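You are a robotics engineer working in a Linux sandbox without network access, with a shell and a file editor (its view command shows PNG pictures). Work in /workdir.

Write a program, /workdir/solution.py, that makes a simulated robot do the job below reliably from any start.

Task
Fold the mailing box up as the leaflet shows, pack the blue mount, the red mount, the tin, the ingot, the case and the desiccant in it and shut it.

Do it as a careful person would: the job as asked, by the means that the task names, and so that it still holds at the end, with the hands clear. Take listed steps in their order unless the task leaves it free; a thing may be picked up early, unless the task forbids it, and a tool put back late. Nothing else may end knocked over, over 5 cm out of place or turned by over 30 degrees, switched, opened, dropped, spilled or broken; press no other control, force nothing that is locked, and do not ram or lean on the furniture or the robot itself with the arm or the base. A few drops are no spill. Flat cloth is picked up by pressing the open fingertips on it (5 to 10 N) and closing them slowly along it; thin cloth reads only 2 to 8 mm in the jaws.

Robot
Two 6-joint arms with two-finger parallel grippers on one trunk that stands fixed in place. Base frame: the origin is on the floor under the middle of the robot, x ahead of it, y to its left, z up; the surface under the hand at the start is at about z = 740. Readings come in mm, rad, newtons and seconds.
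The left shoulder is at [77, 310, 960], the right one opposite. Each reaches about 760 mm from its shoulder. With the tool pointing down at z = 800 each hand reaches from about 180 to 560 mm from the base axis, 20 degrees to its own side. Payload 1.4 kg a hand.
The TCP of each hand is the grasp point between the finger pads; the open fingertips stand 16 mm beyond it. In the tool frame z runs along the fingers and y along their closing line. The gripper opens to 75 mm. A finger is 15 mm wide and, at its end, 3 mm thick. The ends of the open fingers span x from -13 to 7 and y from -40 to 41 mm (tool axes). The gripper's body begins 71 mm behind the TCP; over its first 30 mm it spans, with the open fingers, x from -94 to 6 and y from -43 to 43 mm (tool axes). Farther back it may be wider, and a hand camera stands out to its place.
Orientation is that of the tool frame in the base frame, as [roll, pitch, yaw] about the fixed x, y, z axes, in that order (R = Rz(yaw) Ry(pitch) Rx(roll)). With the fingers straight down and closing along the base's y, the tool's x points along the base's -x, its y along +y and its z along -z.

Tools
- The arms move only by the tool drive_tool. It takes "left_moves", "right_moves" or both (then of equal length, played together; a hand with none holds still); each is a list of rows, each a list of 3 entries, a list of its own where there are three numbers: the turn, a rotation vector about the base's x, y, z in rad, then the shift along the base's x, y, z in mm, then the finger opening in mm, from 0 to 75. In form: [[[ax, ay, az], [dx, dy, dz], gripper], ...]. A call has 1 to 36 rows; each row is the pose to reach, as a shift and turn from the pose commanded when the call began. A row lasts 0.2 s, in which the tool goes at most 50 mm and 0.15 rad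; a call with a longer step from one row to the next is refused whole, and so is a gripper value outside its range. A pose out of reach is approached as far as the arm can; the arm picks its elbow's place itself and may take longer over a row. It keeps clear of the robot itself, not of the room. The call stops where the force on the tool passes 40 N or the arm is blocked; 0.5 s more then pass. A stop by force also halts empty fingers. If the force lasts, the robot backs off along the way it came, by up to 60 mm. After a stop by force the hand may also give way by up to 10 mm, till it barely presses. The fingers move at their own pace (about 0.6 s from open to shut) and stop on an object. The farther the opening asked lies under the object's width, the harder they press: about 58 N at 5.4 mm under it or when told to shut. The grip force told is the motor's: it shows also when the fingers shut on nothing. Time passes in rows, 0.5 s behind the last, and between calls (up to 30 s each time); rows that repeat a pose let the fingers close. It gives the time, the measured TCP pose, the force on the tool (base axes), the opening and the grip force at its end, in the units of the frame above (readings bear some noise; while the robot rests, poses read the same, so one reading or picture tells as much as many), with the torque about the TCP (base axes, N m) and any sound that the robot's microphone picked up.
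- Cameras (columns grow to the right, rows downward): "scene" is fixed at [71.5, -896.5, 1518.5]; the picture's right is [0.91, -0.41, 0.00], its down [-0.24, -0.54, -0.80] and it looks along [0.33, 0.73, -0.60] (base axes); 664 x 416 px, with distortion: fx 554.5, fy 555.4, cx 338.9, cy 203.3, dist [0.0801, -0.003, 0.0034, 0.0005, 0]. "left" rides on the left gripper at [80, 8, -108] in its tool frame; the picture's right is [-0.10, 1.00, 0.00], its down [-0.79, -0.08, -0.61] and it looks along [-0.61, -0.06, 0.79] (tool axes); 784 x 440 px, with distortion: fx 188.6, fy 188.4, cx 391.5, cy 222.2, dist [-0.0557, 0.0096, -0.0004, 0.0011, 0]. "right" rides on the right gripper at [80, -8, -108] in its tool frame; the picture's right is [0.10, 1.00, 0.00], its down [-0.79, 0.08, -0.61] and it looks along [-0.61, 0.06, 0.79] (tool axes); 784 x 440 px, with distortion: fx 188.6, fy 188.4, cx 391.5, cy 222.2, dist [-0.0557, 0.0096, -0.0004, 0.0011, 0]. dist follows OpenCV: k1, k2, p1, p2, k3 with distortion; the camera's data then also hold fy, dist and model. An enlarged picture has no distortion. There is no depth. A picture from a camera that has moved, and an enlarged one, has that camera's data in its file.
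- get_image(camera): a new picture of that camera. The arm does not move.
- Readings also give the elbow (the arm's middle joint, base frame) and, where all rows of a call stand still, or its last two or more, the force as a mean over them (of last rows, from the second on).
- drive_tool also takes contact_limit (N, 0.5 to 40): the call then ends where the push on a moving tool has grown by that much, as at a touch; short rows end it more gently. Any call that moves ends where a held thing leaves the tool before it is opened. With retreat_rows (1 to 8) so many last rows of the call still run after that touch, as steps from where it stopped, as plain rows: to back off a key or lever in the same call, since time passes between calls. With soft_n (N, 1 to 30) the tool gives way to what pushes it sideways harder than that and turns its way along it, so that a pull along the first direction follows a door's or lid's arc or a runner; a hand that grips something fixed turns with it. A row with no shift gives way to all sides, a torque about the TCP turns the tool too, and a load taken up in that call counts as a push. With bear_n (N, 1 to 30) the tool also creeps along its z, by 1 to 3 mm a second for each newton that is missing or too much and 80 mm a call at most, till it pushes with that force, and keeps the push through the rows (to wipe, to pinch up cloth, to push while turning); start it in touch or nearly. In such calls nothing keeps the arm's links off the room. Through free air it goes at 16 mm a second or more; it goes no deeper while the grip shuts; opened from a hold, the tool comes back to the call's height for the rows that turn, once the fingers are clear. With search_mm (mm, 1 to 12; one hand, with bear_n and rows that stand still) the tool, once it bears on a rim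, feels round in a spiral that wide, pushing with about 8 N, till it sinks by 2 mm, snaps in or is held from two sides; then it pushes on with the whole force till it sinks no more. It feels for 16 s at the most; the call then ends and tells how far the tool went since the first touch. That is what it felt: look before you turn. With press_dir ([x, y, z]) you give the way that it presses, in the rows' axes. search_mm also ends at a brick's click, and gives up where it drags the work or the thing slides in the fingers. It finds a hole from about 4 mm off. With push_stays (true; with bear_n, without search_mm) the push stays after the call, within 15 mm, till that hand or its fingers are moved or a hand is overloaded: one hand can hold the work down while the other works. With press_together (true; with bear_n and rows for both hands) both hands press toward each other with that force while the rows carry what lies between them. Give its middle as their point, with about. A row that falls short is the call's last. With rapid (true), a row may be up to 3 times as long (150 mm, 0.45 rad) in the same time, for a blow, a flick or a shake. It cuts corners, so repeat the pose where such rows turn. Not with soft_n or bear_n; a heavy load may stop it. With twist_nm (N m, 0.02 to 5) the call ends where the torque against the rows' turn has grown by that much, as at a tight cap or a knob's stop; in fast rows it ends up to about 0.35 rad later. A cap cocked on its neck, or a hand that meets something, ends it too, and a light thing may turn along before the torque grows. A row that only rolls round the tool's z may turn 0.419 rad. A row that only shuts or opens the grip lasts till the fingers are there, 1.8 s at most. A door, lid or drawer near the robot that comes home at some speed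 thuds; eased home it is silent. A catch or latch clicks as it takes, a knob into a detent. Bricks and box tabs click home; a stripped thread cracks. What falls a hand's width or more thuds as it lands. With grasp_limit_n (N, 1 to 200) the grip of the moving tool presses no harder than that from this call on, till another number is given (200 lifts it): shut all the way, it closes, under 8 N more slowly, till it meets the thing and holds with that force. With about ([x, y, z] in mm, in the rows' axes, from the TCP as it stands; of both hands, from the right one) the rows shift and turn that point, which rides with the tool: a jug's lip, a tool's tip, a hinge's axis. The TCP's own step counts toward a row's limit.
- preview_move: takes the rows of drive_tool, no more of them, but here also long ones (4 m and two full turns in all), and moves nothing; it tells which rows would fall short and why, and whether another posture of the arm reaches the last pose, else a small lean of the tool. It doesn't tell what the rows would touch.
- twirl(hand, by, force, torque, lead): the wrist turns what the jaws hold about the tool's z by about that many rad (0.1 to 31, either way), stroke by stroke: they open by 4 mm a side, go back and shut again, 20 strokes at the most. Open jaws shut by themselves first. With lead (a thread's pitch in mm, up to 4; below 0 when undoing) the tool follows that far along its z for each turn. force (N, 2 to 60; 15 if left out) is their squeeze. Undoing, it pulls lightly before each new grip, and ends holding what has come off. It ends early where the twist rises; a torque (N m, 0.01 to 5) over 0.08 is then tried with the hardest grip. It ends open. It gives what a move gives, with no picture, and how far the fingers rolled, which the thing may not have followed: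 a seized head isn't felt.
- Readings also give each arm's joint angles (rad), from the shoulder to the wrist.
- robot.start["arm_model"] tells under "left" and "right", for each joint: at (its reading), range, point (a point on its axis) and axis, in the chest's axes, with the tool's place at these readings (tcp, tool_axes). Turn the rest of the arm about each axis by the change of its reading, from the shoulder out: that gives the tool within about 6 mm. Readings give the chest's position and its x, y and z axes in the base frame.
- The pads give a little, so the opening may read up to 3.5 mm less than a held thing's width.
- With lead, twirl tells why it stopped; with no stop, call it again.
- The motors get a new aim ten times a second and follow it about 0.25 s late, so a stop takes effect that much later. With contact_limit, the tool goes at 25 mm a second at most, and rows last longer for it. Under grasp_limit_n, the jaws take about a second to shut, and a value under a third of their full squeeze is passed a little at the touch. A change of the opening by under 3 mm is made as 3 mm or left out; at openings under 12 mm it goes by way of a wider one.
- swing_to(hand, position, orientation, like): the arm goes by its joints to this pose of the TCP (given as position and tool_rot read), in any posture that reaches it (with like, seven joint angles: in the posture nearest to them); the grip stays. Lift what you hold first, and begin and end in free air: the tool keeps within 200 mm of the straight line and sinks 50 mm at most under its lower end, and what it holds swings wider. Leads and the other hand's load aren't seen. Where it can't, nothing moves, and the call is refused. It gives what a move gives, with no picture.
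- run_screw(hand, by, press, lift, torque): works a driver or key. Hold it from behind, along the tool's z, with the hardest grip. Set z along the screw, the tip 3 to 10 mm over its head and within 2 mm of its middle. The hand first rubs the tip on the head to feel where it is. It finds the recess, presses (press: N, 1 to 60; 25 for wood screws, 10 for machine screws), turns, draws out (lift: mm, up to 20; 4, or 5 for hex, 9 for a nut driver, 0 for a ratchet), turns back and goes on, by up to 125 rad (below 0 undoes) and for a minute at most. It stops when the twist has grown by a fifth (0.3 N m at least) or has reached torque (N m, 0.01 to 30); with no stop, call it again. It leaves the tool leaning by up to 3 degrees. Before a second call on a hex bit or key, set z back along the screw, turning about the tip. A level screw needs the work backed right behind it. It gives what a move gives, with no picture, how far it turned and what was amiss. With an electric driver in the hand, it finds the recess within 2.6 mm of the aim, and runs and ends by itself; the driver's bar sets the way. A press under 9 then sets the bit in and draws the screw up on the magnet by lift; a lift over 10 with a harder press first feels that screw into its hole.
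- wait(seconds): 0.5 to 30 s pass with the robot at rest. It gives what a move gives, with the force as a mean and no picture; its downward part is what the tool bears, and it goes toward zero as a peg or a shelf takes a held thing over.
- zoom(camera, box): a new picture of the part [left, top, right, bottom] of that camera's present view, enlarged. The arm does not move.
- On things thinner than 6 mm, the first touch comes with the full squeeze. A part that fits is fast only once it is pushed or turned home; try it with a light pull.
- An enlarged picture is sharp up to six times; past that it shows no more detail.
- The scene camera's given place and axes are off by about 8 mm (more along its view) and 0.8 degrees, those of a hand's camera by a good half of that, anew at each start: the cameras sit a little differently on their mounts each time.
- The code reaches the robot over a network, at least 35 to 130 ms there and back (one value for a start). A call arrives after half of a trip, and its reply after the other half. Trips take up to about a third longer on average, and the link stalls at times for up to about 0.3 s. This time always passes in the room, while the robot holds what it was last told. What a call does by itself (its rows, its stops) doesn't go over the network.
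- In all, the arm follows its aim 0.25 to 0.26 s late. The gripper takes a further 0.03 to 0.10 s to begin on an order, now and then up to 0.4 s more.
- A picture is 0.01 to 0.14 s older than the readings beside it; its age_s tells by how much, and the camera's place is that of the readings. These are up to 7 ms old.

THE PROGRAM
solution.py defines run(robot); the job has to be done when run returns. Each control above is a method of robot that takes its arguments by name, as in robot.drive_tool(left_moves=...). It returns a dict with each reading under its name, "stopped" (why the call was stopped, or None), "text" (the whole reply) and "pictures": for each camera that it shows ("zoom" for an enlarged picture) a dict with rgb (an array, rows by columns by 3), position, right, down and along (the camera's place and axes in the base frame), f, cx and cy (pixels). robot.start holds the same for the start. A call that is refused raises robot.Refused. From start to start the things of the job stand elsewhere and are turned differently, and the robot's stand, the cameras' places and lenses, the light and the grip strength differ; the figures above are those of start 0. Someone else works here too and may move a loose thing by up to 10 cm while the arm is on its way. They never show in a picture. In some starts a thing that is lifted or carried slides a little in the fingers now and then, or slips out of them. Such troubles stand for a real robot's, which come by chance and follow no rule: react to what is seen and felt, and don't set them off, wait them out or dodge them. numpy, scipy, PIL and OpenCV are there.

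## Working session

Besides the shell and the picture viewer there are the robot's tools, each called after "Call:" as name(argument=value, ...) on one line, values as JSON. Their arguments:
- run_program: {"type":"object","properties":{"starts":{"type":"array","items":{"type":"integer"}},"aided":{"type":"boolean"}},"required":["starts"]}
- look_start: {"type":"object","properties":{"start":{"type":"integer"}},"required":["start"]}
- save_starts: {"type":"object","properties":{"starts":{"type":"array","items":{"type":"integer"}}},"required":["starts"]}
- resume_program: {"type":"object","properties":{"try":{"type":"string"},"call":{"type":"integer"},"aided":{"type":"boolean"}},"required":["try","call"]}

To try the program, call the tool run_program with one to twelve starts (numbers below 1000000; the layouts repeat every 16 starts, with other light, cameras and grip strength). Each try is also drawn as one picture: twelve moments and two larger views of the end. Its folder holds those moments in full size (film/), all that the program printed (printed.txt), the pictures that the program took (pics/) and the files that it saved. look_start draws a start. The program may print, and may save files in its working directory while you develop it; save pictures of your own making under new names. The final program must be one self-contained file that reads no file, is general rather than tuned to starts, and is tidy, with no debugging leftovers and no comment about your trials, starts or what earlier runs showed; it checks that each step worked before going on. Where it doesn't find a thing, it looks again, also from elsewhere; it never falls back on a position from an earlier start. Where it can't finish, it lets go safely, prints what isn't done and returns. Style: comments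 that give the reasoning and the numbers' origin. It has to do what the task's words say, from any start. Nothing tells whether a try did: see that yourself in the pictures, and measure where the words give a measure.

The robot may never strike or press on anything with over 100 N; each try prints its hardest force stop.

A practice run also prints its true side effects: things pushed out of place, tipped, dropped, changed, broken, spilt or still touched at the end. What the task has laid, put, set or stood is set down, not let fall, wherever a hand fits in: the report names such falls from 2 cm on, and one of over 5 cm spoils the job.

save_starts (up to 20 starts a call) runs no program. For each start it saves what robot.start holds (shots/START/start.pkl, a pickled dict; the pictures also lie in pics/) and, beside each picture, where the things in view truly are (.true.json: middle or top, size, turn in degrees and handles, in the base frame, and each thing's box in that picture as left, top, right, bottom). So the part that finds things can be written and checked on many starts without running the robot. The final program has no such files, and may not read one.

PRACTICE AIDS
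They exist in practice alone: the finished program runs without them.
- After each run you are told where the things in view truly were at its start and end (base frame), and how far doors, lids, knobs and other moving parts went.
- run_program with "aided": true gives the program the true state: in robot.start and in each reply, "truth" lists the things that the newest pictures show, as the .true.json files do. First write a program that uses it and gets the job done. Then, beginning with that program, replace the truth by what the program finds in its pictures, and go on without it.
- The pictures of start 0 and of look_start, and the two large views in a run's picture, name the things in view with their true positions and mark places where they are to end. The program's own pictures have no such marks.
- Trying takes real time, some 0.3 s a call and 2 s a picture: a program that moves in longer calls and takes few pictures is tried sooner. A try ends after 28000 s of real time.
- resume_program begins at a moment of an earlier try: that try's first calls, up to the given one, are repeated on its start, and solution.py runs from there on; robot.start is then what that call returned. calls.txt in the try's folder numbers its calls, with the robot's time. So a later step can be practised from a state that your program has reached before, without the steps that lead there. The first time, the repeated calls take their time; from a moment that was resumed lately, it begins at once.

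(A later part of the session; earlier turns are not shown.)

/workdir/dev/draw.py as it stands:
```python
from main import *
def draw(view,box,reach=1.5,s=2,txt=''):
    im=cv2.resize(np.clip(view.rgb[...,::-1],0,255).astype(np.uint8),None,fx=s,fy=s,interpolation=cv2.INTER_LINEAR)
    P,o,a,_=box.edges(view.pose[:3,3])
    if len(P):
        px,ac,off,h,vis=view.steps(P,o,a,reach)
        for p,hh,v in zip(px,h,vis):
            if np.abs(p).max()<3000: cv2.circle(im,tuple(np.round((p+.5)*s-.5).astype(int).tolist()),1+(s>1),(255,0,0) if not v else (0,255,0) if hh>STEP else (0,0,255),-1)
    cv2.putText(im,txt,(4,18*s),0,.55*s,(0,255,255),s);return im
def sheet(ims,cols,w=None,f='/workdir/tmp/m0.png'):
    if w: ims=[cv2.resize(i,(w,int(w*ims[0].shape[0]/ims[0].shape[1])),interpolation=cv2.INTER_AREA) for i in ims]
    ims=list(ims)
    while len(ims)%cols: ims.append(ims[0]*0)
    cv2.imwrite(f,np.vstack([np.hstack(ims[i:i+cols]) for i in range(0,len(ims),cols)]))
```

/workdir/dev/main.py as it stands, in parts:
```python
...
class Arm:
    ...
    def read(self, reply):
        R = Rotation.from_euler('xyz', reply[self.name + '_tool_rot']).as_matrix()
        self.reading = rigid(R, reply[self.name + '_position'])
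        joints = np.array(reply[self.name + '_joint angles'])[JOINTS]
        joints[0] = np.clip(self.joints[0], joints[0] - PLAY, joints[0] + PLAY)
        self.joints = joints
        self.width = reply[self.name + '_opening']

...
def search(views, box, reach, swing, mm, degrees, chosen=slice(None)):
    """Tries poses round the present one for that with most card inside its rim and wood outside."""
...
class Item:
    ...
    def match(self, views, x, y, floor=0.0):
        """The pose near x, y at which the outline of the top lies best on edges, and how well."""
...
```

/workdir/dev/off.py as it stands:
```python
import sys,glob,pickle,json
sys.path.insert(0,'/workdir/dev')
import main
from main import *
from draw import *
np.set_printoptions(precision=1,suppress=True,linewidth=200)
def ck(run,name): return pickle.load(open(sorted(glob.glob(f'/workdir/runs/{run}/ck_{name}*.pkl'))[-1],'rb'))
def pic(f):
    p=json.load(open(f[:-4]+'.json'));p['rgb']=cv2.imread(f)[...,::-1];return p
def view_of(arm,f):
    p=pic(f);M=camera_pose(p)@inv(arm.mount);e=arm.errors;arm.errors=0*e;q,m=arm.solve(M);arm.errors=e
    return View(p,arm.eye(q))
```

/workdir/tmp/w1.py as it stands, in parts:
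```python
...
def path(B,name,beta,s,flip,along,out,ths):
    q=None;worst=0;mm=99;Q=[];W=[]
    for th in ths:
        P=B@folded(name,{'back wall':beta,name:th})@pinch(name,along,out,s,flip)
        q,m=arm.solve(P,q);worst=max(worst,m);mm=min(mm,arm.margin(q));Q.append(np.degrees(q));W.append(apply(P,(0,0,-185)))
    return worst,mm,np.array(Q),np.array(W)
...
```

```bash
cd /workdir && awk '/^196 /,/^200 /' runs/090_start117/full.txt | grep -v '^right\|^chest' | cut -c1-330 | head -60; awk '/^709 /,/^713 /' runs/090_start113/full.txt | grep  '^right_joint\|^right joint\|^7\|^right_pos' | cut -c1-200;  awk '/^150 /,/^155 /' runs/090_start114/full.txt | grep  '^right_joint\|^right joint\|^1\|^right_pos' | cut -c1-200; python3 -c "
import sys;sys.path.insert(0,'dev')
from off import *
job=ck('090_start113','pack')[0];print(np.degrees(job.right.low),np.degrees(job.right.high));print(job.right.points, job.right.zero)"
```

```text
196 drive_tool [384.3 267.1 715.6] [ 324.9 -298.5  966.2] [ 15.8  38.7 123.2  12.7  96.1 -63.1] t: 328.2
left_position: [451.6, 265.6, 765.5]
left_tool_rot: [2.754, -0.042, 1.779]
left_contact_force: [1.4, 0.4, 16.1]
left_torque: [-0.03, 0.24, 0.08]
left_opening: 56.6
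left_grip_force: 6.1
left_joint angles: [0.276, 0.588, 0.0, 2.089, 0.134, 1.782, -1.131]
left_elbow: [220.2, 255.1, 1180.2]
left joints allow a turn about the tool's z of: [0.873, -3.316]
197 wait [384.3 267.1 715.6] [ 324.9 -298.5  966.2] [ 15.8  38.7 123.2  12.7  96.1 -63.1] t: 332.2
left_position: [459.9, 267.3, 770.1]
left_tool_rot: [2.718, -0.045, 1.777]
left_contact_force: [0.5, -1.0, 0.3]
left_mean force: [0.55, 0.27, 0.18]
left_torque: [0.1, -0.16, -0.04]
left_opening: 54.0
left_grip_force: 0.1
left_joint angles: [0.274, 0.586, 0.0, 2.086, 0.106, 1.801, -1.141]
left_elbow: [220.2, 255.1, 1180.2]
198 drive_tool [459.9 267.3 769.7] [ 324.9 -298.5  966.2] [ 15.9  33.6 120.    5.2 103.6 -65.5] t: 333.6
left_position: [522.4, 266.8, 813.9]
left_tool_rot: [2.47, -0.044, 1.778]
left_contact_force: [-1.7, -0.2, -2.7]
left_torque: [-0.07, -0.01, -0.08]
left_opening: 60.4
left_grip_force: 0.1
left_joint angles: [0.271, 0.579, 0.0, 2.014, -0.054, 1.894, -1.208]
left_elbow: [219.0, 256.0, 1181.0]
left joints allow a turn about the tool's z of: [0.698, -3.316]
199 drive_tool [465.1 269.2 821.7] [ 324.9 -298.5  966.2] [ 12.7  32.7 101.1  36.9  96.4 -66.7] t: 335.0
left_position: [530.5, 265.3, 867.8]
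left_tool_rot: [2.697, -0.035, 1.766]
left_contact_force: [7.9, -1.1, -3.1]
left_torque: [-0.03, -0.1, -0.1]
left_opening: 74.9
left_grip_force: 0.0
left_joint angles: [0.232, 0.562, 0.0, 1.653, 0.531, 1.778, -1.192]
left_elbow: [216.1, 263.1, 1183.0]
left joints allow a turn about the tool's z of: [0.873, -3.316]
200 drive_tool [305.7 238.2 882. ] [ 324.9 -298.5  966.2] [ 22.5   7.9 119.5  55.6  90.1 -56.3] t: 336.6
709 drive_tool [324.9 450.  967.6] [452.7  32.5 827.4] [-26.6  17.9  87.   76.7  91.6 -14.3] t: 1232.1
right_position: [454.3, 34.6, 822.3]
right_joint angles: [0.766, 1.304, 0.0, 0.37, 1.382, 1.566, -0.841]
right joints allow a turn about the tool's z of: [0.0, -1.222]
710 drive_tool [324.9 450.  967.6] [453.1  33.4 794.5] [-26.6  17.9  87.   76.7  91.6 -14.3] t: 1233.1
right_position: [448.8, 29.8, 782.7]
right_joint angles: [0.766, 1.339, 0.0, 0.457, 1.307, 1.567, -0.836]
right joints allow a turn about the tool's z of: [0.0, -1.222]
711 drive_tool [324.9 450.  967.6] [423.7   6.1 710.6] [-26.6  17.9  87.   76.7  91.6 -14.3] t: 1234.3
right_position: [445.6, 27.3, 764.8]
right_joint angles: [0.775, 1.4, 0.0, 0.412, 1.323, 1.595, -0.829]
right joints allow a turn about the tool's z of: [0.0, -1.222]
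712 drive_tool [324.9 450.  967.6] [423.7   6.1 710.6] [-26.6  17.9  87.   76.7  91.6 -14.3] t: 1235.1
right_position: [444.4, 26.0, 761.8]
right_joint angles: [0.777, 1.407, 0.0, 0.41, 1.323, 1.597, -0.819]
right joints allow a turn about the tool's z of: [0.0, -1.222]
714 drive_tool [324.9 450.  967.6] [445.   25.9 762.2] [-26.6  17.9  87.   76.7  91.6 -14.3] t: 1236.0
right_position: [441.1, 24.5, 762.8]
right_joint angles: [0.778, 1.395, 0.0, 0.435, 1.325, 1.595, -0.824]
right joints allow a turn about the tool's z of: [0.0, -1.222]
715 drive_tool [324.9 450.  967.6] [445.   25.9 762.2] [-26.6  17.9  87.   76.7  91.6 -14.3] t: 1237.4
right_position: [445.2, 29.2, 769.6]
right_joint angles: [0.778, 1.395, 0.0, 0.405, 1.328, 1.593, -0.824]
right joints allow a turn about the tool's z of: [0.0, -1.222]
716 drive_tool [324.9 450.  967.6] [448.7  31.5 812.7] [-26.6  17.9  87.   76.7  91.6 -14.3] t: 1238.8
right_position: [445.4, 31.4, 763.3]
right_joint angles: [0.782, 1.428, 0.0, 0.363, 1.337, 1.593, -0.826]
right joints allow a turn about the tool's z of: [0.0, -1.222]
717 drive_tool [324.9 450.  967.6] [438.1  20.9 907.9] [-26.6  17.9  87.   76.7  91.6 -14.3] t: 1240.7
right_position: [468.0, 49.9, 910.3]
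right_joint angles: [0.777, 1.133, 0.0, 0.367, 1.365, 1.595, -0.836]
right joints allow a turn about the tool's z of: [0.0, -1.222]
718 swing_to [324.9 450.  967.6] [468.   49.9 910.3] [-26.6  17.9  87.   76.7  91.6 -14.3] t: 1241.5
right_position: [468.9, 52.8, 910.8]
right_joint angles: [0.782, 1.131, 0.0, 0.372, 1.351, 1.599, -0.838]
719 drive_tool [324.9 450.  967.6] [329.   47.7 909.9] [-26.6  17.9  87.   76.7  91.6 -14.3] t: 1244.1
right_position: [332.2, 47.9, 909.7]
right_joint angles: [0.932, 0.618, 0.0, 1.279, 1.002, 1.557, -0.318]
right joints allow a turn about the tool's z of: [2.443, -1.745]
720 wait [324.9 450.  967.6] [329.   47.7 909.9] [-26.6  17.9  87.   76.7  91.6 -14.3] t: 1245.2
right_position: [332.7, 48.1, 909.7]
right_joint angles: [0.932, 0.62, 0.0, 1.278, 1.0, 1.557, -0.318]
721 get_image [324.9 450.  967.6] [329.   47.7 909.9] [-26.6  17.9  87.   76.7  91.6 -14.3] 
722 drive_tool [324.9 450.  967.6] [450.4  46.5 910.7] [-26.6  17.9  87.   76.7  91.6 -14.3] t: 1247.0
right_position: [449.3, 47.6, 911.6]
right_joint angles: [0.745, 0.92, 0.0, 0.761, 1.129, 1.499, -0.489]
right joints allow a turn about the tool's z of: [2.618, -1.571]
723 wait [324.9 450.  967.6] [450.4  46.5 910.7] [-26.6  17.9  87.   76.7  91.6 -14.3] t: 1248.1
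right_position: [450.3, 46.4, 911.3]
right_joint angles: [0.744, 0.922, 0.0, 0.761, 1.129, 1.499, -0.489]
724 get_image [324.9 450.  967.6] [450.4  46.5 910.7] [-26.6  17.9  87.   76.7  91.6 -14.3] 
725 drive_tool [324.9 450.  967.6] [450.4  46.5 910.7] [-26.6  17.9  87.   76.7  91.6 -14.3] t: 1250.0
right_position: [450.2, 46.0, 910.7]
right_joint angles: [0.742, 0.922, 0.0, 0.763, 1.129, 1.497, -0.494]
right joints allow a turn about the tool's z of: [2.618, -1.571]
726 drive_tool [324.9 450.  967.6] [ 489.2 -189.1  907.2] [-26.6  17.9  87.   76.7  91.6 -14.3] t: 1252.2
right_position: [487.5, -186.8, 904.3]
right_joint angles: [0.353, 0.707, 0.0, 1.166, 1.215, 1.574, -1.196]
right joints allow a turn about the tool's z of: [3.316, -0.698]
727 drive_tool [324.9 450.  967.6] [ 488.8 -188.9  839.1] [-26.6  17.9  87.   76.7  91.6 -14.3] t: 1253.6
right_position: [488.5, -188.3, 841.8]
right_joint angles: [0.349, 0.749, 0.0, 1.349, 0.979, 1.574, -1.199]
right joints allow a turn about the tool's z of: [3.316, -0.698]
728 wait [324.9 450.  967.6] [ 488.8 -188.9  839.1] [-26.6  17.9  87.   76.7  91.6 -14.3] t: 1254.6
right_position: [488.4, -188.3, 842.0]
right_joint angles: [0.349, 0.747, 0.0, 1.349, 0.981, 1.574, -1.199]
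729 get_image [324.9 450.  967.6] [ 488.8 -188.9  839.1] [-26.6  17.9  87.   76.7  91.6 -14.3] 
730 drive_tool [324.9 450.  967.6] [ 488.7 -214.9  894.2] [-26.6  17.9  87.   76.7  91.6 -14.3] t: 1255.8
right_position: [486.4, -213.9, 891.2]
right_joint angles: [0.298, 0.672, 0.0, 1.278, 1.138, 1.576, -1.25]
right joints allow a turn about the tool's z of: [3.491, -0.698]
731 drive_tool [324.9 450.  967.6] [ 488.7 -215.   907.3] [-26.6  17.9  87.   76.7  91.6 -14.3] t: 1256.6
right_position: [487.6, -213.2, 904.5]
right_joint angles: [0.298, 0.67, 0.0, 1.227, 1.19, 1.576, -1.25]
right joints allow a turn about the tool's z of: [3.491, -0.698]
732 drive_tool [324.9 450.  967.6] [ 319.  -406.2  948.9] [-26.6  17.9  87.   76.7  91.6 -14.3] t: 1261.7
right_position: [319.9, -406.0, 949.3]
right_joint angles: [-0.494, 0.094, 0.0, 1.841, 1.155, 1.593, 0.88]
right joints allow a turn about the tool's z of: [1.047, -3.142]
733 wait [324.9 450.  967.6] [ 319.  -406.2  948.9] [-26.6  17.9  87.   76.7  91.6 -14.3] t: 1262.8
right_position: [319.2, -405.5, 948.6]
right_joint angles: [-0.494, 0.094, 0.0, 1.845, 1.155, 1.595, 0.88]
734 get_image [324.9 450.  967.6] [ 319.  -406.2  948.9] [-26.6  17.9  87.   76.7  91.6 -14.3] 
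735 drive_tool [324.9 450.  967.6] [ 468.  -402.9  950.9] [-26.6  17.9  87.   76.7  91.6 -14.3] t: 1264.5
right_position: [466.9, -404.4, 951.4]
right_joint angles: [-0.356, 0.447, 0.0, 1.4, 1.068, 1.536, 1.031]
right joints allow a turn about the tool's z of: [0.873, -3.142]
736 wait [324.9 450.  967.6] [ 468.  -402.9  950.9] [-26.6  17.9  87.   76.7  91.6 -14.3] t: 1265.5
right_position: [467.0, -404.4, 951.2]
right_joint angles: [-0.356, 0.447, 0.0, 1.4, 1.068, 1.534, 1.031]
737 get_image [324.9 450.  967.6] [ 468.  -402.9  950.9] [-26.6  17.9  87.   76.7  91.6 -14.3] 
738 drive_tool [324.9 450.  967.6] [ 468.6 -214.3  952.1] [-26.6  17.9  87.   76.7  91.6 -14.3] t: 1270.7
right_position: [468.5, -214.5, 951.4]
right_joint angles: [0.312, 0.422, 0.0, 1.436, 1.052, 1.6, -1.093]
right joints allow a turn about the tool's z of: [3.316, -0.873]
739 wait [324.9 450.  967.6] [ 468.6 -214.3  952.1] [-26.6  17.9  87.   76.7  91.6 -14.3] t: 1271.7
right_position: [468.5, -214.6, 951.4]
right_joint angles: [0.312, 0.422, 0.0, 1.436, 1.052, 1.6, -1.091]
740 get_image [324.9 450.  967.6] [ 468.6 -214.3  952.1] [-26.6  17.9  87.   76.7  91.6 -14.3] 
741 drive_tool [324.9 450.  967.6] [ 320.5 -212.8  949.6] [-26.6  17.9  87.   76.7  91.6 -14.3] t: 1273.4
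right_position: [321.1, -213.5, 948.5]
right_joint angles: [0.457, 0.056, 0.0, 1.892, 1.138, 1.583, -0.955]
right joints allow a turn about the tool's z of: [3.142, -1.047]
742 wait [324.9 450.  967.6] [ 320.5 -212.8  949.6] [-26.6  17.9  87.   76.7  91.6 -14.3] t: 1274.5
right_position: [321.3, -213.6, 948.3]
right_joint angles: [0.457, 0.056, 0.0, 1.892, 1.138, 1.583, -0.955]
743 get_image [324.9 450.  967.6] [ 320.5 -212.8  949.6] [-26.6  17.9  87.   76.7  91.6 -14.3] 
744 drive_tool [324.9 450.  967.6] [314.8  -6.2 950.6] [-26.6  17.9  87.   76.7  91.6 -14.3] t: 1276.6
right_position: [317.7, -6.8, 950.3]
right_joint angles: [0.92, 0.534, 0.0, 1.257, 1.279, 1.574, -0.668]
right joints allow a turn about the tool's z of: [2.793, -1.396]
745 wait [324.9 450.  967.6] [314.8  -6.2 950.6] [-26.6  17.9  87.   76.7  91.6 -14.3] t: 1277.6
right_position: [317.8, -6.4, 950.5]
right_joint angles: [0.922, 0.534, 0.0, 1.255, 1.278, 1.574, -0.668]
746 get_image [324.9 450.  967.6] [314.8  -6.2 950.6] [-26.6  17.9  87.   76.7  91.6 -14.3] 
747 drive_tool [324.9 450.  967.6] [453.9  -9.9 954.2] [-26.6  17.9  87.   76.7  91.6 -14.3] t: 1279.5
right_position: [452.3, -10.0, 954.0]
right_joint angles: [0.714, 0.674, 0.0, 1.045, 1.094, 1.597, -0.871]
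right joints allow a turn about the tool's z of: [2.967, -1.047]
748 wait [324.9 450.  967.6] [453.9  -9.9 954.2] [-26.6  17.9  87.   76.7  91.6 -14.3] t: 1280.6
right_position: [452.3, -10.1, 954.4]
right_joint angles: [0.716, 0.672, 0.0, 1.045, 1.094, 1.599, -0.869]
749 get_image [324.9 450.  967.6] [453.9  -9.9 954.2] [-26.6  17.9  87.   76.7  91.6 -14.3] 
750 drive_tool [324.9 450.  967.6] [ 319.  -406.2  948.9] [-26.6  17.9  87.   76.7  91.6 -14.3] t: 1289.5
right_position: [319.6, -407.1, 948.4]
right_joint angles: [-0.494, 0.093, 0.0, 1.845, 1.15, 1.6, 0.878]
right joints allow a turn about the tool's z of: [1.047, -3.142]
751 wait [324.9 450.  967.6] [ 319.  -406.2  948.9] [-26.6  17.9  87.   76.7  91.6 -14.3] t: 1290.5
right_position: [319.6, -407.1, 948.4]
right_joint angles: [-0.494, 0.093, 0.0, 1.845, 1.15, 1.6, 0.878]
752 get_image [324.9 450.  967.6] [ 319.  -406.2  948.9] [-26.6  17.9  87.   76.7  91.6 -14.3] 
753 drive_tool [324.9 450.  967.6] [ 468.  -402.9  950.9] [-26.6  17.9  87.   76.7  91.6 -14.3] t: 1292.2
right_position: [467.1, -403.7, 950.7]
right_joint angles: [-0.354, 0.449, 0.0, 1.4, 1.066, 1.534, 1.03]
right joints allow a turn about the tool's z of: [0.873, -3.142]
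754 wait [324.9 450.  967.6] [ 468.  -402.9  950.9] [-26.6  17.9  87.   76.7  91.6 -14.3] t: 1293.3
right_position: [467.1, -404.0, 950.9]
right_joint angles: [-0.354, 0.447, 0.0, 1.4, 1.066, 1.534, 1.028]
755 get_image [324.9 450.  967.6] [ 468.  -402.9  950.9] [-26.6  17.9  87.   76.7  91.6 -14.3] 
756 drive_tool [324.9 450.  967.6] [ 468.6 -214.3  952.1] [-26.6  17.9  87.   76.7  91.6 -14.3] t: 1298.4
right_position: [467.9, -213.8, 950.0]
right_joint angles: [0.314, 0.424, 0.0, 1.438, 1.052, 1.6, -1.089]
right joints allow a turn about the tool's z of: [3.316, -0.873]
757 wait [324.9 450.  967.6] [ 468.6 -214.3  952.1] [-26.6  17.9  87.   76.7  91.6 -14.3] t: 1299.5
right_position: [467.9, -213.8, 950.1]
right_joint angles: [0.314, 0.424, 0.0, 1.438, 1.052, 1.6, -1.089]
758 get_image [324.9 450.  967.6] [ 468.6 -214.3  952.1] [-26.6  17.9  87.   76.7  91.6 -14.3] 
759 drive_tool [324.9 450.  967.6] [ 320.5 -212.8  949.6] [-26.6  17.9  87.   76.7  91.6 -14.3] t: 1301.4
right_position: [322.4, -214.0, 950.5]
right_joint angles: [0.454, 0.056, 0.0, 1.883, 1.147, 1.581, -0.958]
right joints allow a turn about the tool's z of: [3.142, -1.047]
760 wait [324.9 450.  967.6] [ 320.5 -212.8  949.6] [-26.6  17.9  87.   76.7  91.6 -14.3] t: 1302.5
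right_position: [322.4, -214.2, 950.4]
right_joint angles: [0.454, 0.056, 0.0, 1.883, 1.147, 1.581, -0.958]
761 get_image [324.9 450.  967.6] [ 320.5 -212.8  949.6] [-26.6  17.9  87.   76.7  91.6 -14.3] 
762 drive_tool [324.9 450.  967.6] [314.8  -6.2 950.6] [-26.6  17.9  87.   76.7  91.6 -14.3] t: 1304.6
right_position: [314.6, -5.9, 949.8]
right_joint angles: [0.927, 0.534, 0.0, 1.258, 1.281, 1.573, -0.656]
right joints allow a turn about the tool's z of: [2.793, -1.396]
763 wait [324.9 450.  967.6] [314.8  -6.2 950.6] [-26.6  17.9  87.   76.7  91.6 -14.3] t: 1305.6
right_position: [314.8, -5.9, 950.0]
right_joint angles: [0.927, 0.532, 0.0, 1.26, 1.279, 1.573, -0.658]
764 get_image [324.9 450.  967.6] [314.8  -6.2 950.6] [-26.6  17.9  87.   76.7  91.6 -14.3] 
765 drive_tool [324.9 450.  967.6] [453.9  -9.9 954.2] [-26.6  17.9  87.   76.7  91.6 -14.3] t: 1307.5
right_position: [451.9, -9.2, 956.2]
right_joint angles: [0.716, 0.681, 0.0, 1.023, 1.114, 1.595, -0.867]
right joints allow a turn about the tool's z of: [2.967, -1.047]
766 wait [324.9 450.  967.6] [453.9  -9.9 954.2] [-26.6  17.9  87.   76.7  91.6 -14.3] t: 1308.6
right_position: [451.7, -8.9, 956.0]
right_joint angles: [0.717, 0.682, 0.0, 1.023, 1.114, 1.595, -0.866]
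767 get_image [324.9 450.  967.6] [453.9  -9.9 954.2] [-26.6  17.9  87.   76.7  91.6 -14.3] 
768 drive_tool [324.9 450.  967.6] [453.9  -9.9 954.2] [-26.6  17.9  87.   76.7  91.6 -14.3] t: 1310.7
right_position: [451.8, -8.9, 956.1]
right_joint angles: [0.717, 0.682, 0.0, 1.023, 1.114, 1.595, -0.866]
right joints allow a turn about the tool's z of: [2.967, -1.047]
769 drive_tool [324.9 450.  967.6] [432.8  36.  908.6] [-26.6  17.9  87.   76.7  91.6 -14.3] t: 1312.7
right_position: [461.3, 62.8, 921.4]
right_joint angles: [0.794, 1.115, 0.0, 0.358, 1.36, 1.569, -0.831]
right joints allow a turn about the tool's z of: [0.0, -1.222]
770 drive_tool [324.9 450.  967.6] [438.3  42.5 840.6] [-26.6  17.9  87.   76.7  91.6 -14.3] t: 1314.1
right_position: [453.5, 57.3, 835.0]
right_joint angles: [0.798, 1.286, 0.0, 0.354, 1.342, 1.569, -0.824]
right joints allow a turn about the tool's z of: [0.0, 0.0]
771 wait [324.9 450.  967.6] [438.3  42.5 840.6] [-26.6  17.9  87.   76.7  91.6 -14.3] t: 1315.2
right_position: [452.2, 56.9, 834.1]
right_joint angles: [0.798, 1.286, 0.0, 0.358, 1.342, 1.567, -0.822]
< truncated lines 228-622 >
...ht_position: [367.8, -242.5, 839.5]
right_joint angles: [0.192, 0.405, 0.0, 1.906, 0.782, 1.585, 0.002]
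right joints allow a turn about the tool's z of: [2.094, -2.094]
right_position: [368.2, -243.1, 839.1]
right_joint angles: [0.19, 0.407, 0.0, 1.906, 0.78, 1.585, 0.002]
right joints allow a turn about the tool's z of: [2.094, -2.094]
right_position: [369.2, -243.3, 901.3]
right_joint angles: [0.188, 0.319, 0.0, 1.761, 1.011, 1.585, 0.002]
right joints allow a turn about the tool's z of: [2.094, -2.094]
right_position: [393.0, -238.4, 903.3]
right_joint angles: [0.19, 0.394, 0.0, 1.648, 1.037, 1.585, 0.002]
right joints allow a turn about the tool's z of: [2.094, -2.094]
right_position: [395.1, -237.3, 837.7]
right_joint angles: [0.192, 0.489, 0.0, 1.784, 0.806, 1.585, 0.002]
right joints allow a turn about the tool's z of: [2.094, -2.094]
right_position: [395.0, -237.3, 837.9]
right_joint angles: [0.192, 0.489, 0.0, 1.784, 0.806, 1.585, 0.003]
right_position: [371.3, -241.7, 797.7]
right_joint angles: [0.192, 0.492, 0.0, 1.967, 0.62, 1.585, 0.003]
right joints allow a turn about the tool's z of: [2.094, -2.094]
right_position: [370.3, -241.5, 762.2]
right_joint angles: [0.194, 0.581, 0.0, 2.002, 0.499, 1.585, 0.003]
right joints allow a turn about the tool's z of: [2.094, -2.094]
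right_position: [369.3, -242.3, 760.7]
right_joint angles: [0.19, 0.585, 0.0, 2.005, 0.496, 1.585, 0.003]
right joints allow a turn about the tool's z of: [2.094, -2.094]
right_position: [367.9, -242.8, 791.7]
right_joint angles: [0.19, 0.508, 0.0, 1.974, 0.611, 1.585, 0.003]
right joints allow a turn about the tool's z of: [2.094, -2.094]
right_position: [368.9, -242.7, 792.6]
right_joint angles: [0.19, 0.503, 0.0, 1.976, 0.609, 1.585, 0.003]
right joints allow a turn about the tool's z of: [2.094, -2.094]
right_position: [369.1, -242.5, 788.9]
right_joint angles: [0.192, 0.508, 0.0, 1.986, 0.586, 1.585, 0.003]
right joints allow a turn about the tool's z of: [2.094, -2.094]
right_position: [366.1, -243.3, 783.9]
right_joint angles: [0.192, 0.522, 0.0, 1.991, 0.581, 1.587, 0.003]
right joints allow a turn about the tool's z of: [2.094, -2.094]
right_position: [367.8, -243.1, 760.4]
right_joint angles: [0.188, 0.581, 0.0, 2.011, 0.494, 1.585, 0.003]
right joints allow a turn about the tool's z of: [2.094, -2.094]
right_position: [367.3, -242.6, 760.4]
right_joint angles: [0.19, 0.581, 0.0, 2.014, 0.492, 1.585, 0.005]
right joints allow a turn about the tool's z of: [2.094, -2.094]
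right_position: [368.5, -241.7, 839.3]
right_joint angles: [0.194, 0.41, 0.0, 1.899, 0.787, 1.585, 0.005]
right joints allow a turn about the tool's z of: [2.094, -2.094]
right_position: [369.6, -242.6, 839.9]
right_joint angles: [0.19, 0.41, 0.0, 1.899, 0.785, 1.585, 0.003]
right joints allow a turn about the tool's z of: [2.094, -2.094]
right_position: [369.2, -243.4, 900.2]
right_joint angles: [0.188, 0.325, 0.0, 1.758, 1.012, 1.585, 0.003]
right joints allow a turn about the tool's z of: [2.094, -2.094]
right_position: [395.0, -238.0, 903.7]
right_joint angles: [0.188, 0.407, 0.0, 1.63, 1.044, 1.585, 0.002]
right joints allow a turn about the tool's z of: [2.094, -2.094]
right_position: [394.8, -237.6, 839.1]
right_joint angles: [0.19, 0.489, 0.0, 1.778, 0.813, 1.585, 0.003]
right joints allow a turn about the tool's z of: [2.094, -2.094]
right_position: [394.6, -237.3, 839.3]
right_joint angles: [0.192, 0.489, 0.0, 1.778, 0.815, 1.585, 0.003]
right_position: [368.6, -243.2, 796.9]
right_joint angles: [0.188, 0.492, 0.0, 1.974, 0.623, 1.585, 0.003]
right joints allow a turn about the tool's z of: [2.094, -2.094]
right_position: [368.7, -243.0, 763.1]
right_joint angles: [0.19, 0.574, 0.0, 2.011, 0.497, 1.585, 0.003]
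right joints allow a turn about the tool's z of: [2.094, -2.094]
right_position: [367.8, -242.8, 761.5]
right_joint angles: [0.19, 0.578, 0.0, 2.014, 0.494, 1.585, 0.005]
right joints allow a turn about the tool's z of: [2.094, -2.094]
right_position: [366.3, -243.1, 791.2]
right_joint angles: [0.192, 0.503, 0.0, 1.984, 0.606, 1.585, 0.005]
right joints allow a turn about the tool's z of: [2.094, -2.094]
right_position: [366.6, -243.3, 790.9]
right_joint angles: [0.19, 0.504, 0.0, 1.984, 0.604, 1.585, 0.003]
right joints allow a turn about the tool's z of: [2.094, -2.094]
right_position: [370.4, -243.0, 788.5]
right_joint angles: [0.188, 0.51, 0.0, 1.986, 0.583, 1.585, 0.003]
right joints allow a turn about the tool's z of: [2.094, -2.094]
right_position: [366.2, -243.1, 783.4]
right_joint angles: [0.188, 0.522, 0.0, 1.993, 0.579, 1.581, 0.003]
right joints allow a turn about the tool's z of: [2.094, -2.094]
right_position: [367.5, -242.0, 761.0]
right_joint angles: [0.192, 0.578, 0.0, 2.014, 0.494, 1.583, 0.005]
right joints allow a turn about the tool's z of: [2.094, -2.094]
right_position: [367.8, -242.1, 760.6]
right_joint angles: [0.192, 0.578, 0.0, 2.016, 0.489, 1.583, 0.005]
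right joints allow a turn about the tool's z of: [2.094, -2.094]
right_position: [368.4, -242.8, 838.7]
right_joint angles: [0.188, 0.405, 0.0, 1.908, 0.777, 1.583, 0.003]
right joints allow a turn about the tool's z of: [2.094, -2.094]
150 drive_tool [320.4 451.  966.9] [521.2 -34.1 798.6] [-26.5  18.2  87.1  77.5  92.5 -15.5] t: 214.3
right_position: [518.6, -37.3, 791.8]
right_joint angles: [0.436, 1.346, 0.0, 0.415, 1.33, 1.553, 1.234]
right joints allow a turn about the tool's z of: [0.698, 0.0]
151 drive_tool [320.4 451.  966.9] [525.5 -31.6 764.4] [-26.5  18.2  87.1  77.5  92.5 -15.5] t: 215.5
right_position: [528.6, -29.1, 777.6]
right_joint angles: [0.436, 1.382, 0.0, 0.4, 1.267, 1.536, 1.236]
right joints allow a turn about the tool's z of: [0.698, 0.0]
152 drive_tool [320.4 451.  966.9] [525.5 -31.6 764.4] [-26.5  18.2  87.1  77.5  92.5 -15.5] t: 217.6
right_position: [515.3, -37.3, 754.6]
right_joint angles: [0.436, 1.426, 0.0, 0.401, 1.297, 1.546, 1.244]
right joints allow a turn about the tool's z of: [0.698, 0.0]
153 drive_tool [320.4 451.  966.9] [515.8 -38.4 754.5] [-26.5  18.2  87.1  77.5  92.5 -15.5] t: 218.5
right_position: [516.4, -37.8, 760.5]
right_joint angles: [0.435, 1.405, 0.0, 0.419, 1.293, 1.546, 1.243]
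right joints allow a turn about the tool's z of: [0.698, 0.0]
154 drive_tool [320.4 451.  966.9] [526.5 -34.5 820.9] [-26.5  18.2  87.1  77.5  92.5 -15.5] t: 219.6
right_position: [509.2, -42.3, 758.9]
right_joint angles: [0.433, 1.405, 0.0, 0.429, 1.319, 1.545, 1.243]
right joints allow a turn about the tool's z of: [0.698, 0.0]
156 drive_tool [320.4 451.  966.9] [508.6 -41.5 758.7] [-26.5  18.2  87.1  77.5  92.5 -15.5] t: 220.6
right_position: [508.3, -40.5, 761.7]
right_joint angles: [0.436, 1.388, 0.0, 0.454, 1.306, 1.546, 1.243]
right joints allow a turn about the tool's z of: [0.698, 0.0]
157 drive_tool [320.4 451.  966.9] [508.6 -41.5 758.7] [-26.5  18.2  87.1  77.5  92.5 -15.5] t: 222.0
right_position: [513.5, -39.5, 769.2]
right_joint angles: [0.433, 1.389, 0.0, 0.417, 1.321, 1.546, 1.243]
right joints allow a turn about the tool's z of: [0.698, 0.0]
158 drive_tool [320.4 451.  966.9] [512.5 -41.  814. ] [-26.5  18.2  87.1  77.5  92.5 -15.5] t: 223.4
right_position: [516.3, -39.1, 768.9]
right_joint angles: [0.431, 1.382, 0.0, 0.433, 1.3, 1.545, 1.243]
right joints allow a turn about the tool's z of: [0.698, 0.0]
159 drive_tool [320.4 451.  966.9] [516.2 -38.7 791.1] [-26.5  18.2  87.1  77.5  92.5 -15.5] t: 224.2
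right_position: [510.8, -40.3, 786.4]
right_joint angles: [0.435, 1.349, 0.0, 0.429, 1.351, 1.545, 1.244]
right joints allow a turn about the tool's z of: [0.698, 0.0]
160 swing_to [320.4 451.  966.9] [510.8 -40.3 786.4] [-26.5  18.2  87.1  77.5  92.5 -15.5] t: 225.0
right_position: [509.9, -40.8, 782.8]
right_joint angles: [0.435, 1.346, 0.0, 0.452, 1.335, 1.545, 1.244]
161 drive_tool [320.4 451.  966.9] [ 316.7 -405.2  946.7] [-26.5  18.2  87.1  77.5  92.5 -15.5] t: 228.6
right_position: [316.3, -401.0, 947.3]
right_joint angles: [-0.499, 0.082, 0.0, 1.866, 1.157, 1.574, 0.909]
right joints allow a turn about the tool's z of: [1.047, -3.142]
162 wait [320.4 451.  966.9] [ 316.7 -405.2  946.7] [-26.5  18.2  87.1  77.5  92.5 -15.5] t: 229.6
right_position: [316.2, -400.8, 947.2]
right_joint angles: [-0.499, 0.084, 0.0, 1.866, 1.157, 1.574, 0.909]
163 get_image [320.4 451.  966.9] [ 316.7 -405.2  946.7] [-26.5  18.2  87.1  77.5  92.5 -15.5] 
164 drive_tool [320.4 451.  966.9] [ 464.9 -402.   949.1] [-26.5  18.2  87.1  77.5  92.5 -15.5] t: 231.2
right_position: [463.0, -401.4, 953.2]
right_joint angles: [-0.361, 0.436, 0.0, 1.41, 1.08, 1.513, 1.051]
right joints allow a turn about the tool's z of: [0.873, -3.316]
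165 wait [320.4 451.  966.9] [ 464.9 -402.   949.1] [-26.5  18.2  87.1  77.5  92.5 -15.5] t: 232.3
right_position: [463.0, -401.5, 953.4]
right_joint angles: [-0.361, 0.436, 0.0, 1.41, 1.08, 1.513, 1.051]
166 get_image [320.4 451.  966.9] [ 464.9 -402.   949.1] [-26.5  18.2  87.1  77.5  92.5 -15.5] 
167 drive_tool [320.4 451.  966.9] [ 461.  -216.   948.7] [-26.5  18.2  87.1  77.5  92.5 -15.5] t: 237.4
right_position: [461.1, -216.6, 944.7]
right_joint angles: [0.302, 0.405, 0.0, 1.482, 1.033, 1.578, -1.073]
right joints allow a turn about the tool's z of: [3.316, -0.873]
168 wait [320.4 451.  966.9] [ 461.  -216.   948.7] [-26.5  18.2  87.1  77.5  92.5 -15.5] t: 238.4
right_position: [461.1, -216.6, 944.8]
right_joint angles: [0.302, 0.405, 0.0, 1.482, 1.031, 1.576, -1.072]
169 get_image [320.4 451.  966.9] [ 461.  -216.   948.7] [-26.5  18.2  87.1  77.5  92.5 -15.5] 
170 drive_tool [320.4 451.  966.9] [ 312.4 -215.6  946.7] [-26.5  18.2  87.1  77.5  92.5 -15.5] t: 240.1
right_position: [313.8, -217.5, 946.6]
right_joint angles: [0.44, 0.035, 0.0, 1.916, 1.141, 1.559, -0.941]
right joints allow a turn about the tool's z of: [3.142, -1.047]
171 wait [320.4 451.  966.9] [ 312.4 -215.6  946.7] [-26.5  18.2  87.1  77.5  92.5 -15.5] t: 241.3
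right_position: [314.0, -217.7, 946.5]
right_joint angles: [0.44, 0.035, 0.0, 1.916, 1.141, 1.56, -0.941]
172 get_image [320.4 451.  966.9] [ 312.4 -215.6  946.7] [-26.5  18.2  87.1  77.5  92.5 -15.5] 
173 drive_tool [320.4 451.  966.9] [306.6 -11.3 949.4] [-26.5  18.2  87.1  77.5  92.5 -15.5] t: 243.3
right_position: [306.5, -14.8, 949.0]
right_joint angles: [0.916, 0.489, 0.0, 1.328, 1.262, 1.548, -0.637]
right joints allow a turn about the tool's z of: [2.793, -1.396]
174 wait [320.4 451.  966.9] [306.6 -11.3 949.4] [-26.5  18.2  87.1  77.5  92.5 -15.5] t: 244.4
right_position: [306.2, -13.6, 949.5]
right_joint angles: [0.922, 0.489, 0.0, 1.326, 1.26, 1.55, -0.637]
175 get_image [320.4 451.  966.9] [306.6 -11.3 949.4] [-26.5  18.2  87.1  77.5  92.5 -15.5] 
176 drive_tool [320.4 451.  966.9] [445.9 -13.5 951.6] [-26.5  18.2  87.1  77.5  92.5 -15.5] t: 246.3
right_position: [444.9, -13.6, 955.5]
right_joint angles: [0.709, 0.651, 0.0, 1.068, 1.103, 1.567, -0.848]
right joints allow a turn about the tool's z of: [2.967, -1.222]
177 wait [320.4 451.  966.9] [445.9 -13.5 951.6] [-26.5  18.2  87.1  77.5  92.5 -15.5] t: 247.3
right_position: [444.7, -13.4, 955.7]
right_joint angles: [0.709, 0.651, 0.0, 1.068, 1.105, 1.567, -0.848]
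178 get_image [320.4 451.  966.9] [445.9 -13.5 951.6] [-26.5  18.2  87.1  77.5  92.5 -15.5] 
179 drive_tool [320.4 451.  966.9] [ 345.1 -329.9  905.6] [-26.5  18.2  87.1  77.5  92.5 -15.5] t: 252.8
right_position: [344.3, -330.1, 906.0]
right_joint angles: [-0.094, 0.22, 0.0, 1.871, 1.009, 1.567, -0.086]
right joints allow a turn about the tool's z of: [2.269, -2.094]
180 wait [320.4 451.  966.9] [ 345.1 -329.9  905.6] [-26.5  18.2  87.1  77.5  92.5 -15.5] t: 253.9
right_position: [344.2, -330.1, 905.9]
right_joint angles: [-0.093, 0.22, 0.0, 1.871, 1.011, 1.569, -0.086]
181 get_image [320.4 451.  966.9] [ 345.1 -329.9  905.6] [-26.5  18.2  87.1  77.5  92.5 -15.5] 
182 drive_tool [320.4 451.  966.9] [ 493.3 -328.1  907.7] [-26.5  18.2  87.1  77.5  92.5 -15.5] t: 255.7
right_position: [494.3, -330.4, 907.7]
right_joint angles: [-0.072, 0.613, 0.0, 1.295, 1.002, 1.555, -0.052]
right joints allow a turn about the tool's z of: [2.094, -2.094]
183 wait [320.4 451.  966.9] [ 493.3 -328.1  907.7] [-26.5  18.2  87.1  77.5  92.5 -15.5] t: 256.8
right_position: [494.3, -330.5, 908.1]
right_joint angles: [-0.072, 0.611, 0.0, 1.295, 1.002, 1.553, -0.052]
184 get_image [320.4 451.  966.9] [ 493.3 -328.1  907.7] [-26.5  18.2  87.1  77.5  92.5 -15.5] 
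185 drive_tool [320.4 451.  966.9] [ 490.6 -143.2  908.9] [-26.5  18.2  87.1  77.5  92.5 -15.5] t: 259.0
right_position: [488.1, -141.9, 908.3]
right_joint angles: [0.325, 0.693, 0.0, 1.161, 1.052, 1.58, 0.335]
right joints allow a turn about the tool's z of: [1.745, -2.443]
186 wait [320.4 451.  966.9] [ 490.6 -143.2  908.9] [-26.5  18.2  87.1  77.5  92.5 -15.5] t: 260.1
right_position: [488.1, -141.9, 908.4]
right_joint angles: [0.325, 0.693, 0.0, 1.161, 1.052, 1.578, 0.335]
187 get_image [320.4 451.  966.9] [ 490.6 -143.2  908.9] [-26.5  18.2  87.1  77.5  92.5 -15.5] 
188 drive_tool [320.4 451.  966.9] [ 341.7 -143.2  907.1] [-26.5  18.2  87.1  77.5  92.5 -15.5] t: 262.1
right_position: [342.6, -143.4, 907.5]
right_joint angles: [0.442, 0.332, 0.0, 1.721, 1.044, 1.56, 0.454]
right joints allow a turn about the tool's z of: [1.571, -2.618]
189 wait [320.4 451.  966.9] [ 341.7 -143.2  907.1] [-26.5  18.2  87.1  77.5  92.5 -15.5] t: 263.2
right_position: [342.2, -143.7, 907.0]
right_joint angles: [0.44, 0.333, 0.0, 1.721, 1.044, 1.559, 0.452]
190 get_image [320.4 451.  966.9] [ 341.7 -143.2  907.1] [-26.5  18.2  87.1  77.5  92.5 -15.5] 
191 drive_tool [320.4 451.  966.9] [336.5  61.  911.4] [-26.5  18.2  87.1  77.5  92.5 -15.5] t: 265.6
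right_position: [338.1, 60.5, 913.5]
right_joint angles: [0.834, 0.834, 0.0, 0.909, 1.333, 1.552, 0.846]
right joints allow a turn about the tool's z of: [1.222, -2.967]
192 wait [320.4 451.  966.9] [336.5  61.  911.4] [-26.5  18.2  87.1  77.5  92.5 -15.5] t: 266.7
right_position: [338.3, 61.0, 913.6]
right_joint angles: [0.834, 0.836, 0.0, 0.904, 1.333, 1.552, 0.846]
193 get_image [320.4 451.  966.9] [336.5  61.  911.4] [-26.5  18.2  87.1  77.5  92.5 -15.5] 
194 drive_tool [320.4 451.  966.9] [473.1  57.1 912.4] [-26.5  18.2  87.1  77.5  92.5 -15.5] t: 268.9
right_position: [471.0, 58.4, 908.5]
right_joint angles: [0.663, 1.121, 0.0, 0.403, 1.292, 1.559, 0.684]
right joints allow a turn about the tool's z of: [1.396, 0.0]
195 wait [320.4 451.  966.9] [473.1  57.1 912.4] [-26.5  18.2  87.1  77.5  92.5 -15.5] t: 270.0
right_position: [470.3, 58.1, 907.5]
right_joint angles: [0.663, 1.119, 0.0, 0.408, 1.29, 1.56, 0.684]
196 get_image [320.4 451.  966.9] [473.1  57.1 912.4] [-26.5  18.2  87.1  77.5  92.5 -15.5] 
[-148.  -88.    2.  -88.    2. -118.] [173. 118. 175.  88. 178. 118.]
[[  60.  -300.   919.1]
 [  79.9 -297.8  960. ]
 [ 131.2 -292.2 1218.9]
 [ 380.7 -265.1 1193.5]
 [ 420.6 -260.8 1119.8]
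 [ 381.5 -264.8 1084.2]] [0.1 0.2 1.7 1.2 1.6 0.1]
```

```bash
cd /workdir && ls runs/090_start117 | head -20; sed -n '195,199p' runs/090_start117/calls.txt | cut -c1-400; cat runs/090_start117/printed.txt | head; python3 - <<'E'
import re,glob,numpy as np
for r in sorted(glob.glob('runs/090*')):
    t=open(r+'/full.txt').read()
    bl=re.split(r'\n(?=\d+ \w+ \[)',t)
    o=[]
    for b in bl:
        m=re.match(r'(\d+) (\w+) \[([^\]]*)\] \[([^\]]*)\]',b)
        if m.group(2)=='get_image': continue
        for k,n in ((3,'left'),(4,'right')):
            c=np.array(m.group(k).split(),float);p=re.search(n+r'_position: \[([^\]]*)\]',b)
            if p:
                d=np.linalg.norm(c-np.array(p.group(1).split(','),float))
                if d>62: o.append((int(m.group(1)),m.group(2)[0],n[0],round(d)))
    print(r[-3:],o[:14])
E
```

```text
calls.txt
ck_clear_way_78_111.4.pkl
ck_fold_far_side_154_248.7.pkl
ck_gauge_0_0.0.pkl
film
film.png
full.txt
log.txt
looks
pics
printed.txt
solution.py
195 326.2 s drive_tool
196 328.2 s drive_tool
197 332.2 s wait
198 333.6 s drive_tool
199 335.0 s drive_tool
113 [(106, 'd', 'r', 82), (711, 'd', 'r', 62)]
114 [(154, 'd', 'r', 65)]
116 [(161, 'd', 'l', 91), (162, 'd', 'l', 91), (163, 'd', 'l', 100), (164, 'w', 'l', 97), (176, 'd', 'l', 92), (177, 'd', 'l', 89), (178, 'd', 'l', 101), (179, 'w', 'l', 101), (191, 'd', 'l', 89), (192, 'd', 'l', 86), (193, 'd', 'l', 98), (194, 'w', 'l', 98), (206, 'd', 'l', 85), (207, 'd', 'l', 83)]
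117 [(164, 'd', 'l', 80), (165, 'd', 'l', 82), (166, 'd', 'l', 88), (167, 'w', 'l', 88), (179, 'd', 'l', 81), (180, 'd', 'l', 78), (181, 'd', 'l', 87), (182, 'w', 'l', 88), (194, 'd', 'l', 77), (195, 'd', 'l', 74), (196, 'd', 'l', 84), (197, 'w', 'l', 93), (198, 'd', 'l', 77), (199, 'd', 'l', 80)]
118 [(164, 'd', 'l', 84), (165, 'd', 'l', 86), (166, 'd', 'l', 98), (167, 'w', 'l', 97), (179, 'd', 'l', 90), (180, 'd', 'l', 88), (181, 'd', 'l', 105), (182, 'w', 'l', 102), (194, 'd', 'l', 86), (195, 'd', 'l', 84), (196, 'd', 'l', 99), (197, 'w', 'l', 96)]
120 [(174, 'd', 'l', 98), (175, 'd', 'l', 100), (176, 'd', 'l', 107), (177, 'w', 'l', 104), (189, 'd', 'l', 100), (190, 'd', 'l', 98), (191, 'd', 'l', 108), (192, 'w', 'l', 107), (204, 'd', 'l', 95), (205, 'd', 'l', 94), (206, 'd', 'l', 104), (207, 'w', 'l', 101), (434, 'd', 'r', 76)]
121 [(119, 'd', 'l', 78), (120, 'd', 'l', 79), (121, 'd', 'l', 81), (122, 'w', 'l', 76), (134, 'd', 'l', 77), (135, 'd', 'l', 75), (136, 'd', 'l', 83), (137, 'w', 'l', 82), (149, 'd', 'l', 75), (150, 'd', 'l', 73), (151, 'd', 'l', 79), (152, 'w', 'l', 79), (164, 'd', 'l', 72), (165, 'd', 'l', 72)]
126 [(155, 'd', 'l', 91), (156, 'd', 'l', 92), (157, 'd', 'l', 103), (158, 'w', 'l', 100), (170, 'd', 'l', 96), (171, 'd', 'l', 95), (172, 'd', 'l', 111), (173, 'w', 'l', 109), (185, 'd', 'l', 93), (186, 'd', 'l', 91), (187, 'd', 'l', 107), (188, 'w', 'l', 104), (432, 'd', 'r', 74)]
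```

```bash
cd /workdir && cat > dev/stat.py <<'E'
"""stat.py RUNGLOB: per caller: least elbow angle, largest free lag"""
import re,glob,sys,numpy as np,collections
el=collections.defaultdict(lambda:9);lag=collections.defaultdict(float)
for r in sorted(glob.glob('/workdir/runs/'+sys.argv[1])):
    J={}
    for b in re.split(r'\n(?=\d+ \w+ \[)',open(r+'/full.txt').read()):
        for n in('left','right'):
            p=re.search(n+r'_joint angles: \[([^\]]*)\]',b)
            if p: J[int(b.split()[0]),n[0]]=np.array(p.group(1).split(','),float)
    step=''
    for l in open(r+'/log.txt'):
        if 'STEP' in l: step=l.split()[3]
        m=re.match(r'\[(\d+) \d+s\] +(\w+):\d+\S* ([lr]) tip \[.*?\] lag \[(.*?)\]',l)
        if m:
            k=(step,m.group(2),m.group(3));el[k]=min(el[k],J[int(m.group(1)),m.group(3)][3]);lag[k]=max(lag[k],np.linalg.norm(np.array(m.group(4).split(),float)))
print('elbow',[(k,v) for k,v in el.items() if v<0.85])
print('lag',[(k[0][5:],k[1],round(v)) for k,v in lag.items() if v>12])
E
python3 dev/stat.py '090_start1[12]6'; python3 dev/stat.py '090_start1[12][80]'
```

```text
elbow [(('gauge', 'gauge_arm', 'r'), np.float64(0.789)), (('clear_way', 'transfer', 'r'), np.float64(0.37)), (('clear_way', 'spy', 'r'), np.float64(0.438)), (('fold_front_ears', 'bend', 'l'), np.float64(0.632)), (('fold_front_ears', 'release', 'l'), np.float64(0.841)), (('fold_front_wall', 'follow', 'r'), np.float64(0.798)), (('fold_front_wall', 'seat_tabs', 'r'), np.float64(0.791)), (('pack', 'look', 'r'), np.float64(0.309)), (('pack', 'transfer', 'r'), np.float64(0.365)), (('pack', 'spy', 'r'), np.float64(0.307)), (('pack', 'survey', 'r'), np.float64(0.534))]
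lag [('far_side', 'fork', 15), ('far_side', 'carry', 16), ('near_side', 'scoop', 15), ('front_wall', 'follow', 27), ('', 'look', 22), ('', 'transfer', 24), ('', 'spy', 22)]
elbow [(('gauge', 'gauge_arm', 'r'), np.float64(0.422)), (('clear_way', 'survey', 'r'), np.float64(0.747)), (('clear_way', 'transfer', 'r'), np.float64(0.52)), (('clear_way', 'spy', 'r'), np.float64(0.326)), (('fold_front_ears', 'bend', 'l'), np.float64(0.735)), (('fold_front_wall', 'roll_front_wall', 'r'), np.float64(0.756)), (('fold_front_wall', 'follow', 'r'), np.float64(0.564)), (('fold_front_wall', 'seat_tabs', 'r'), np.float64(0.529)), (('fold_front_wall', 'let_go', 'r'), np.float64(0.653)), (('fold_front_wall', 'act', 'r'), np.float64(0.532)), (('fold_front_wall', 'press_wall_top', 'r'), np.float64(0.789))]
lag [('_way', 'transfer', 14), ('far_side', 'fork', 18), ('near_side', 'fork', 12), ('near_side', 'scoop', 22), ('front_wall', 'follow', 26), ('front_wall', 'seat_tabs', 14), ('front_wall', 'let_go', 51), ('back_wall', 'carry', 17), ('wings', 'bend', 15)]
```

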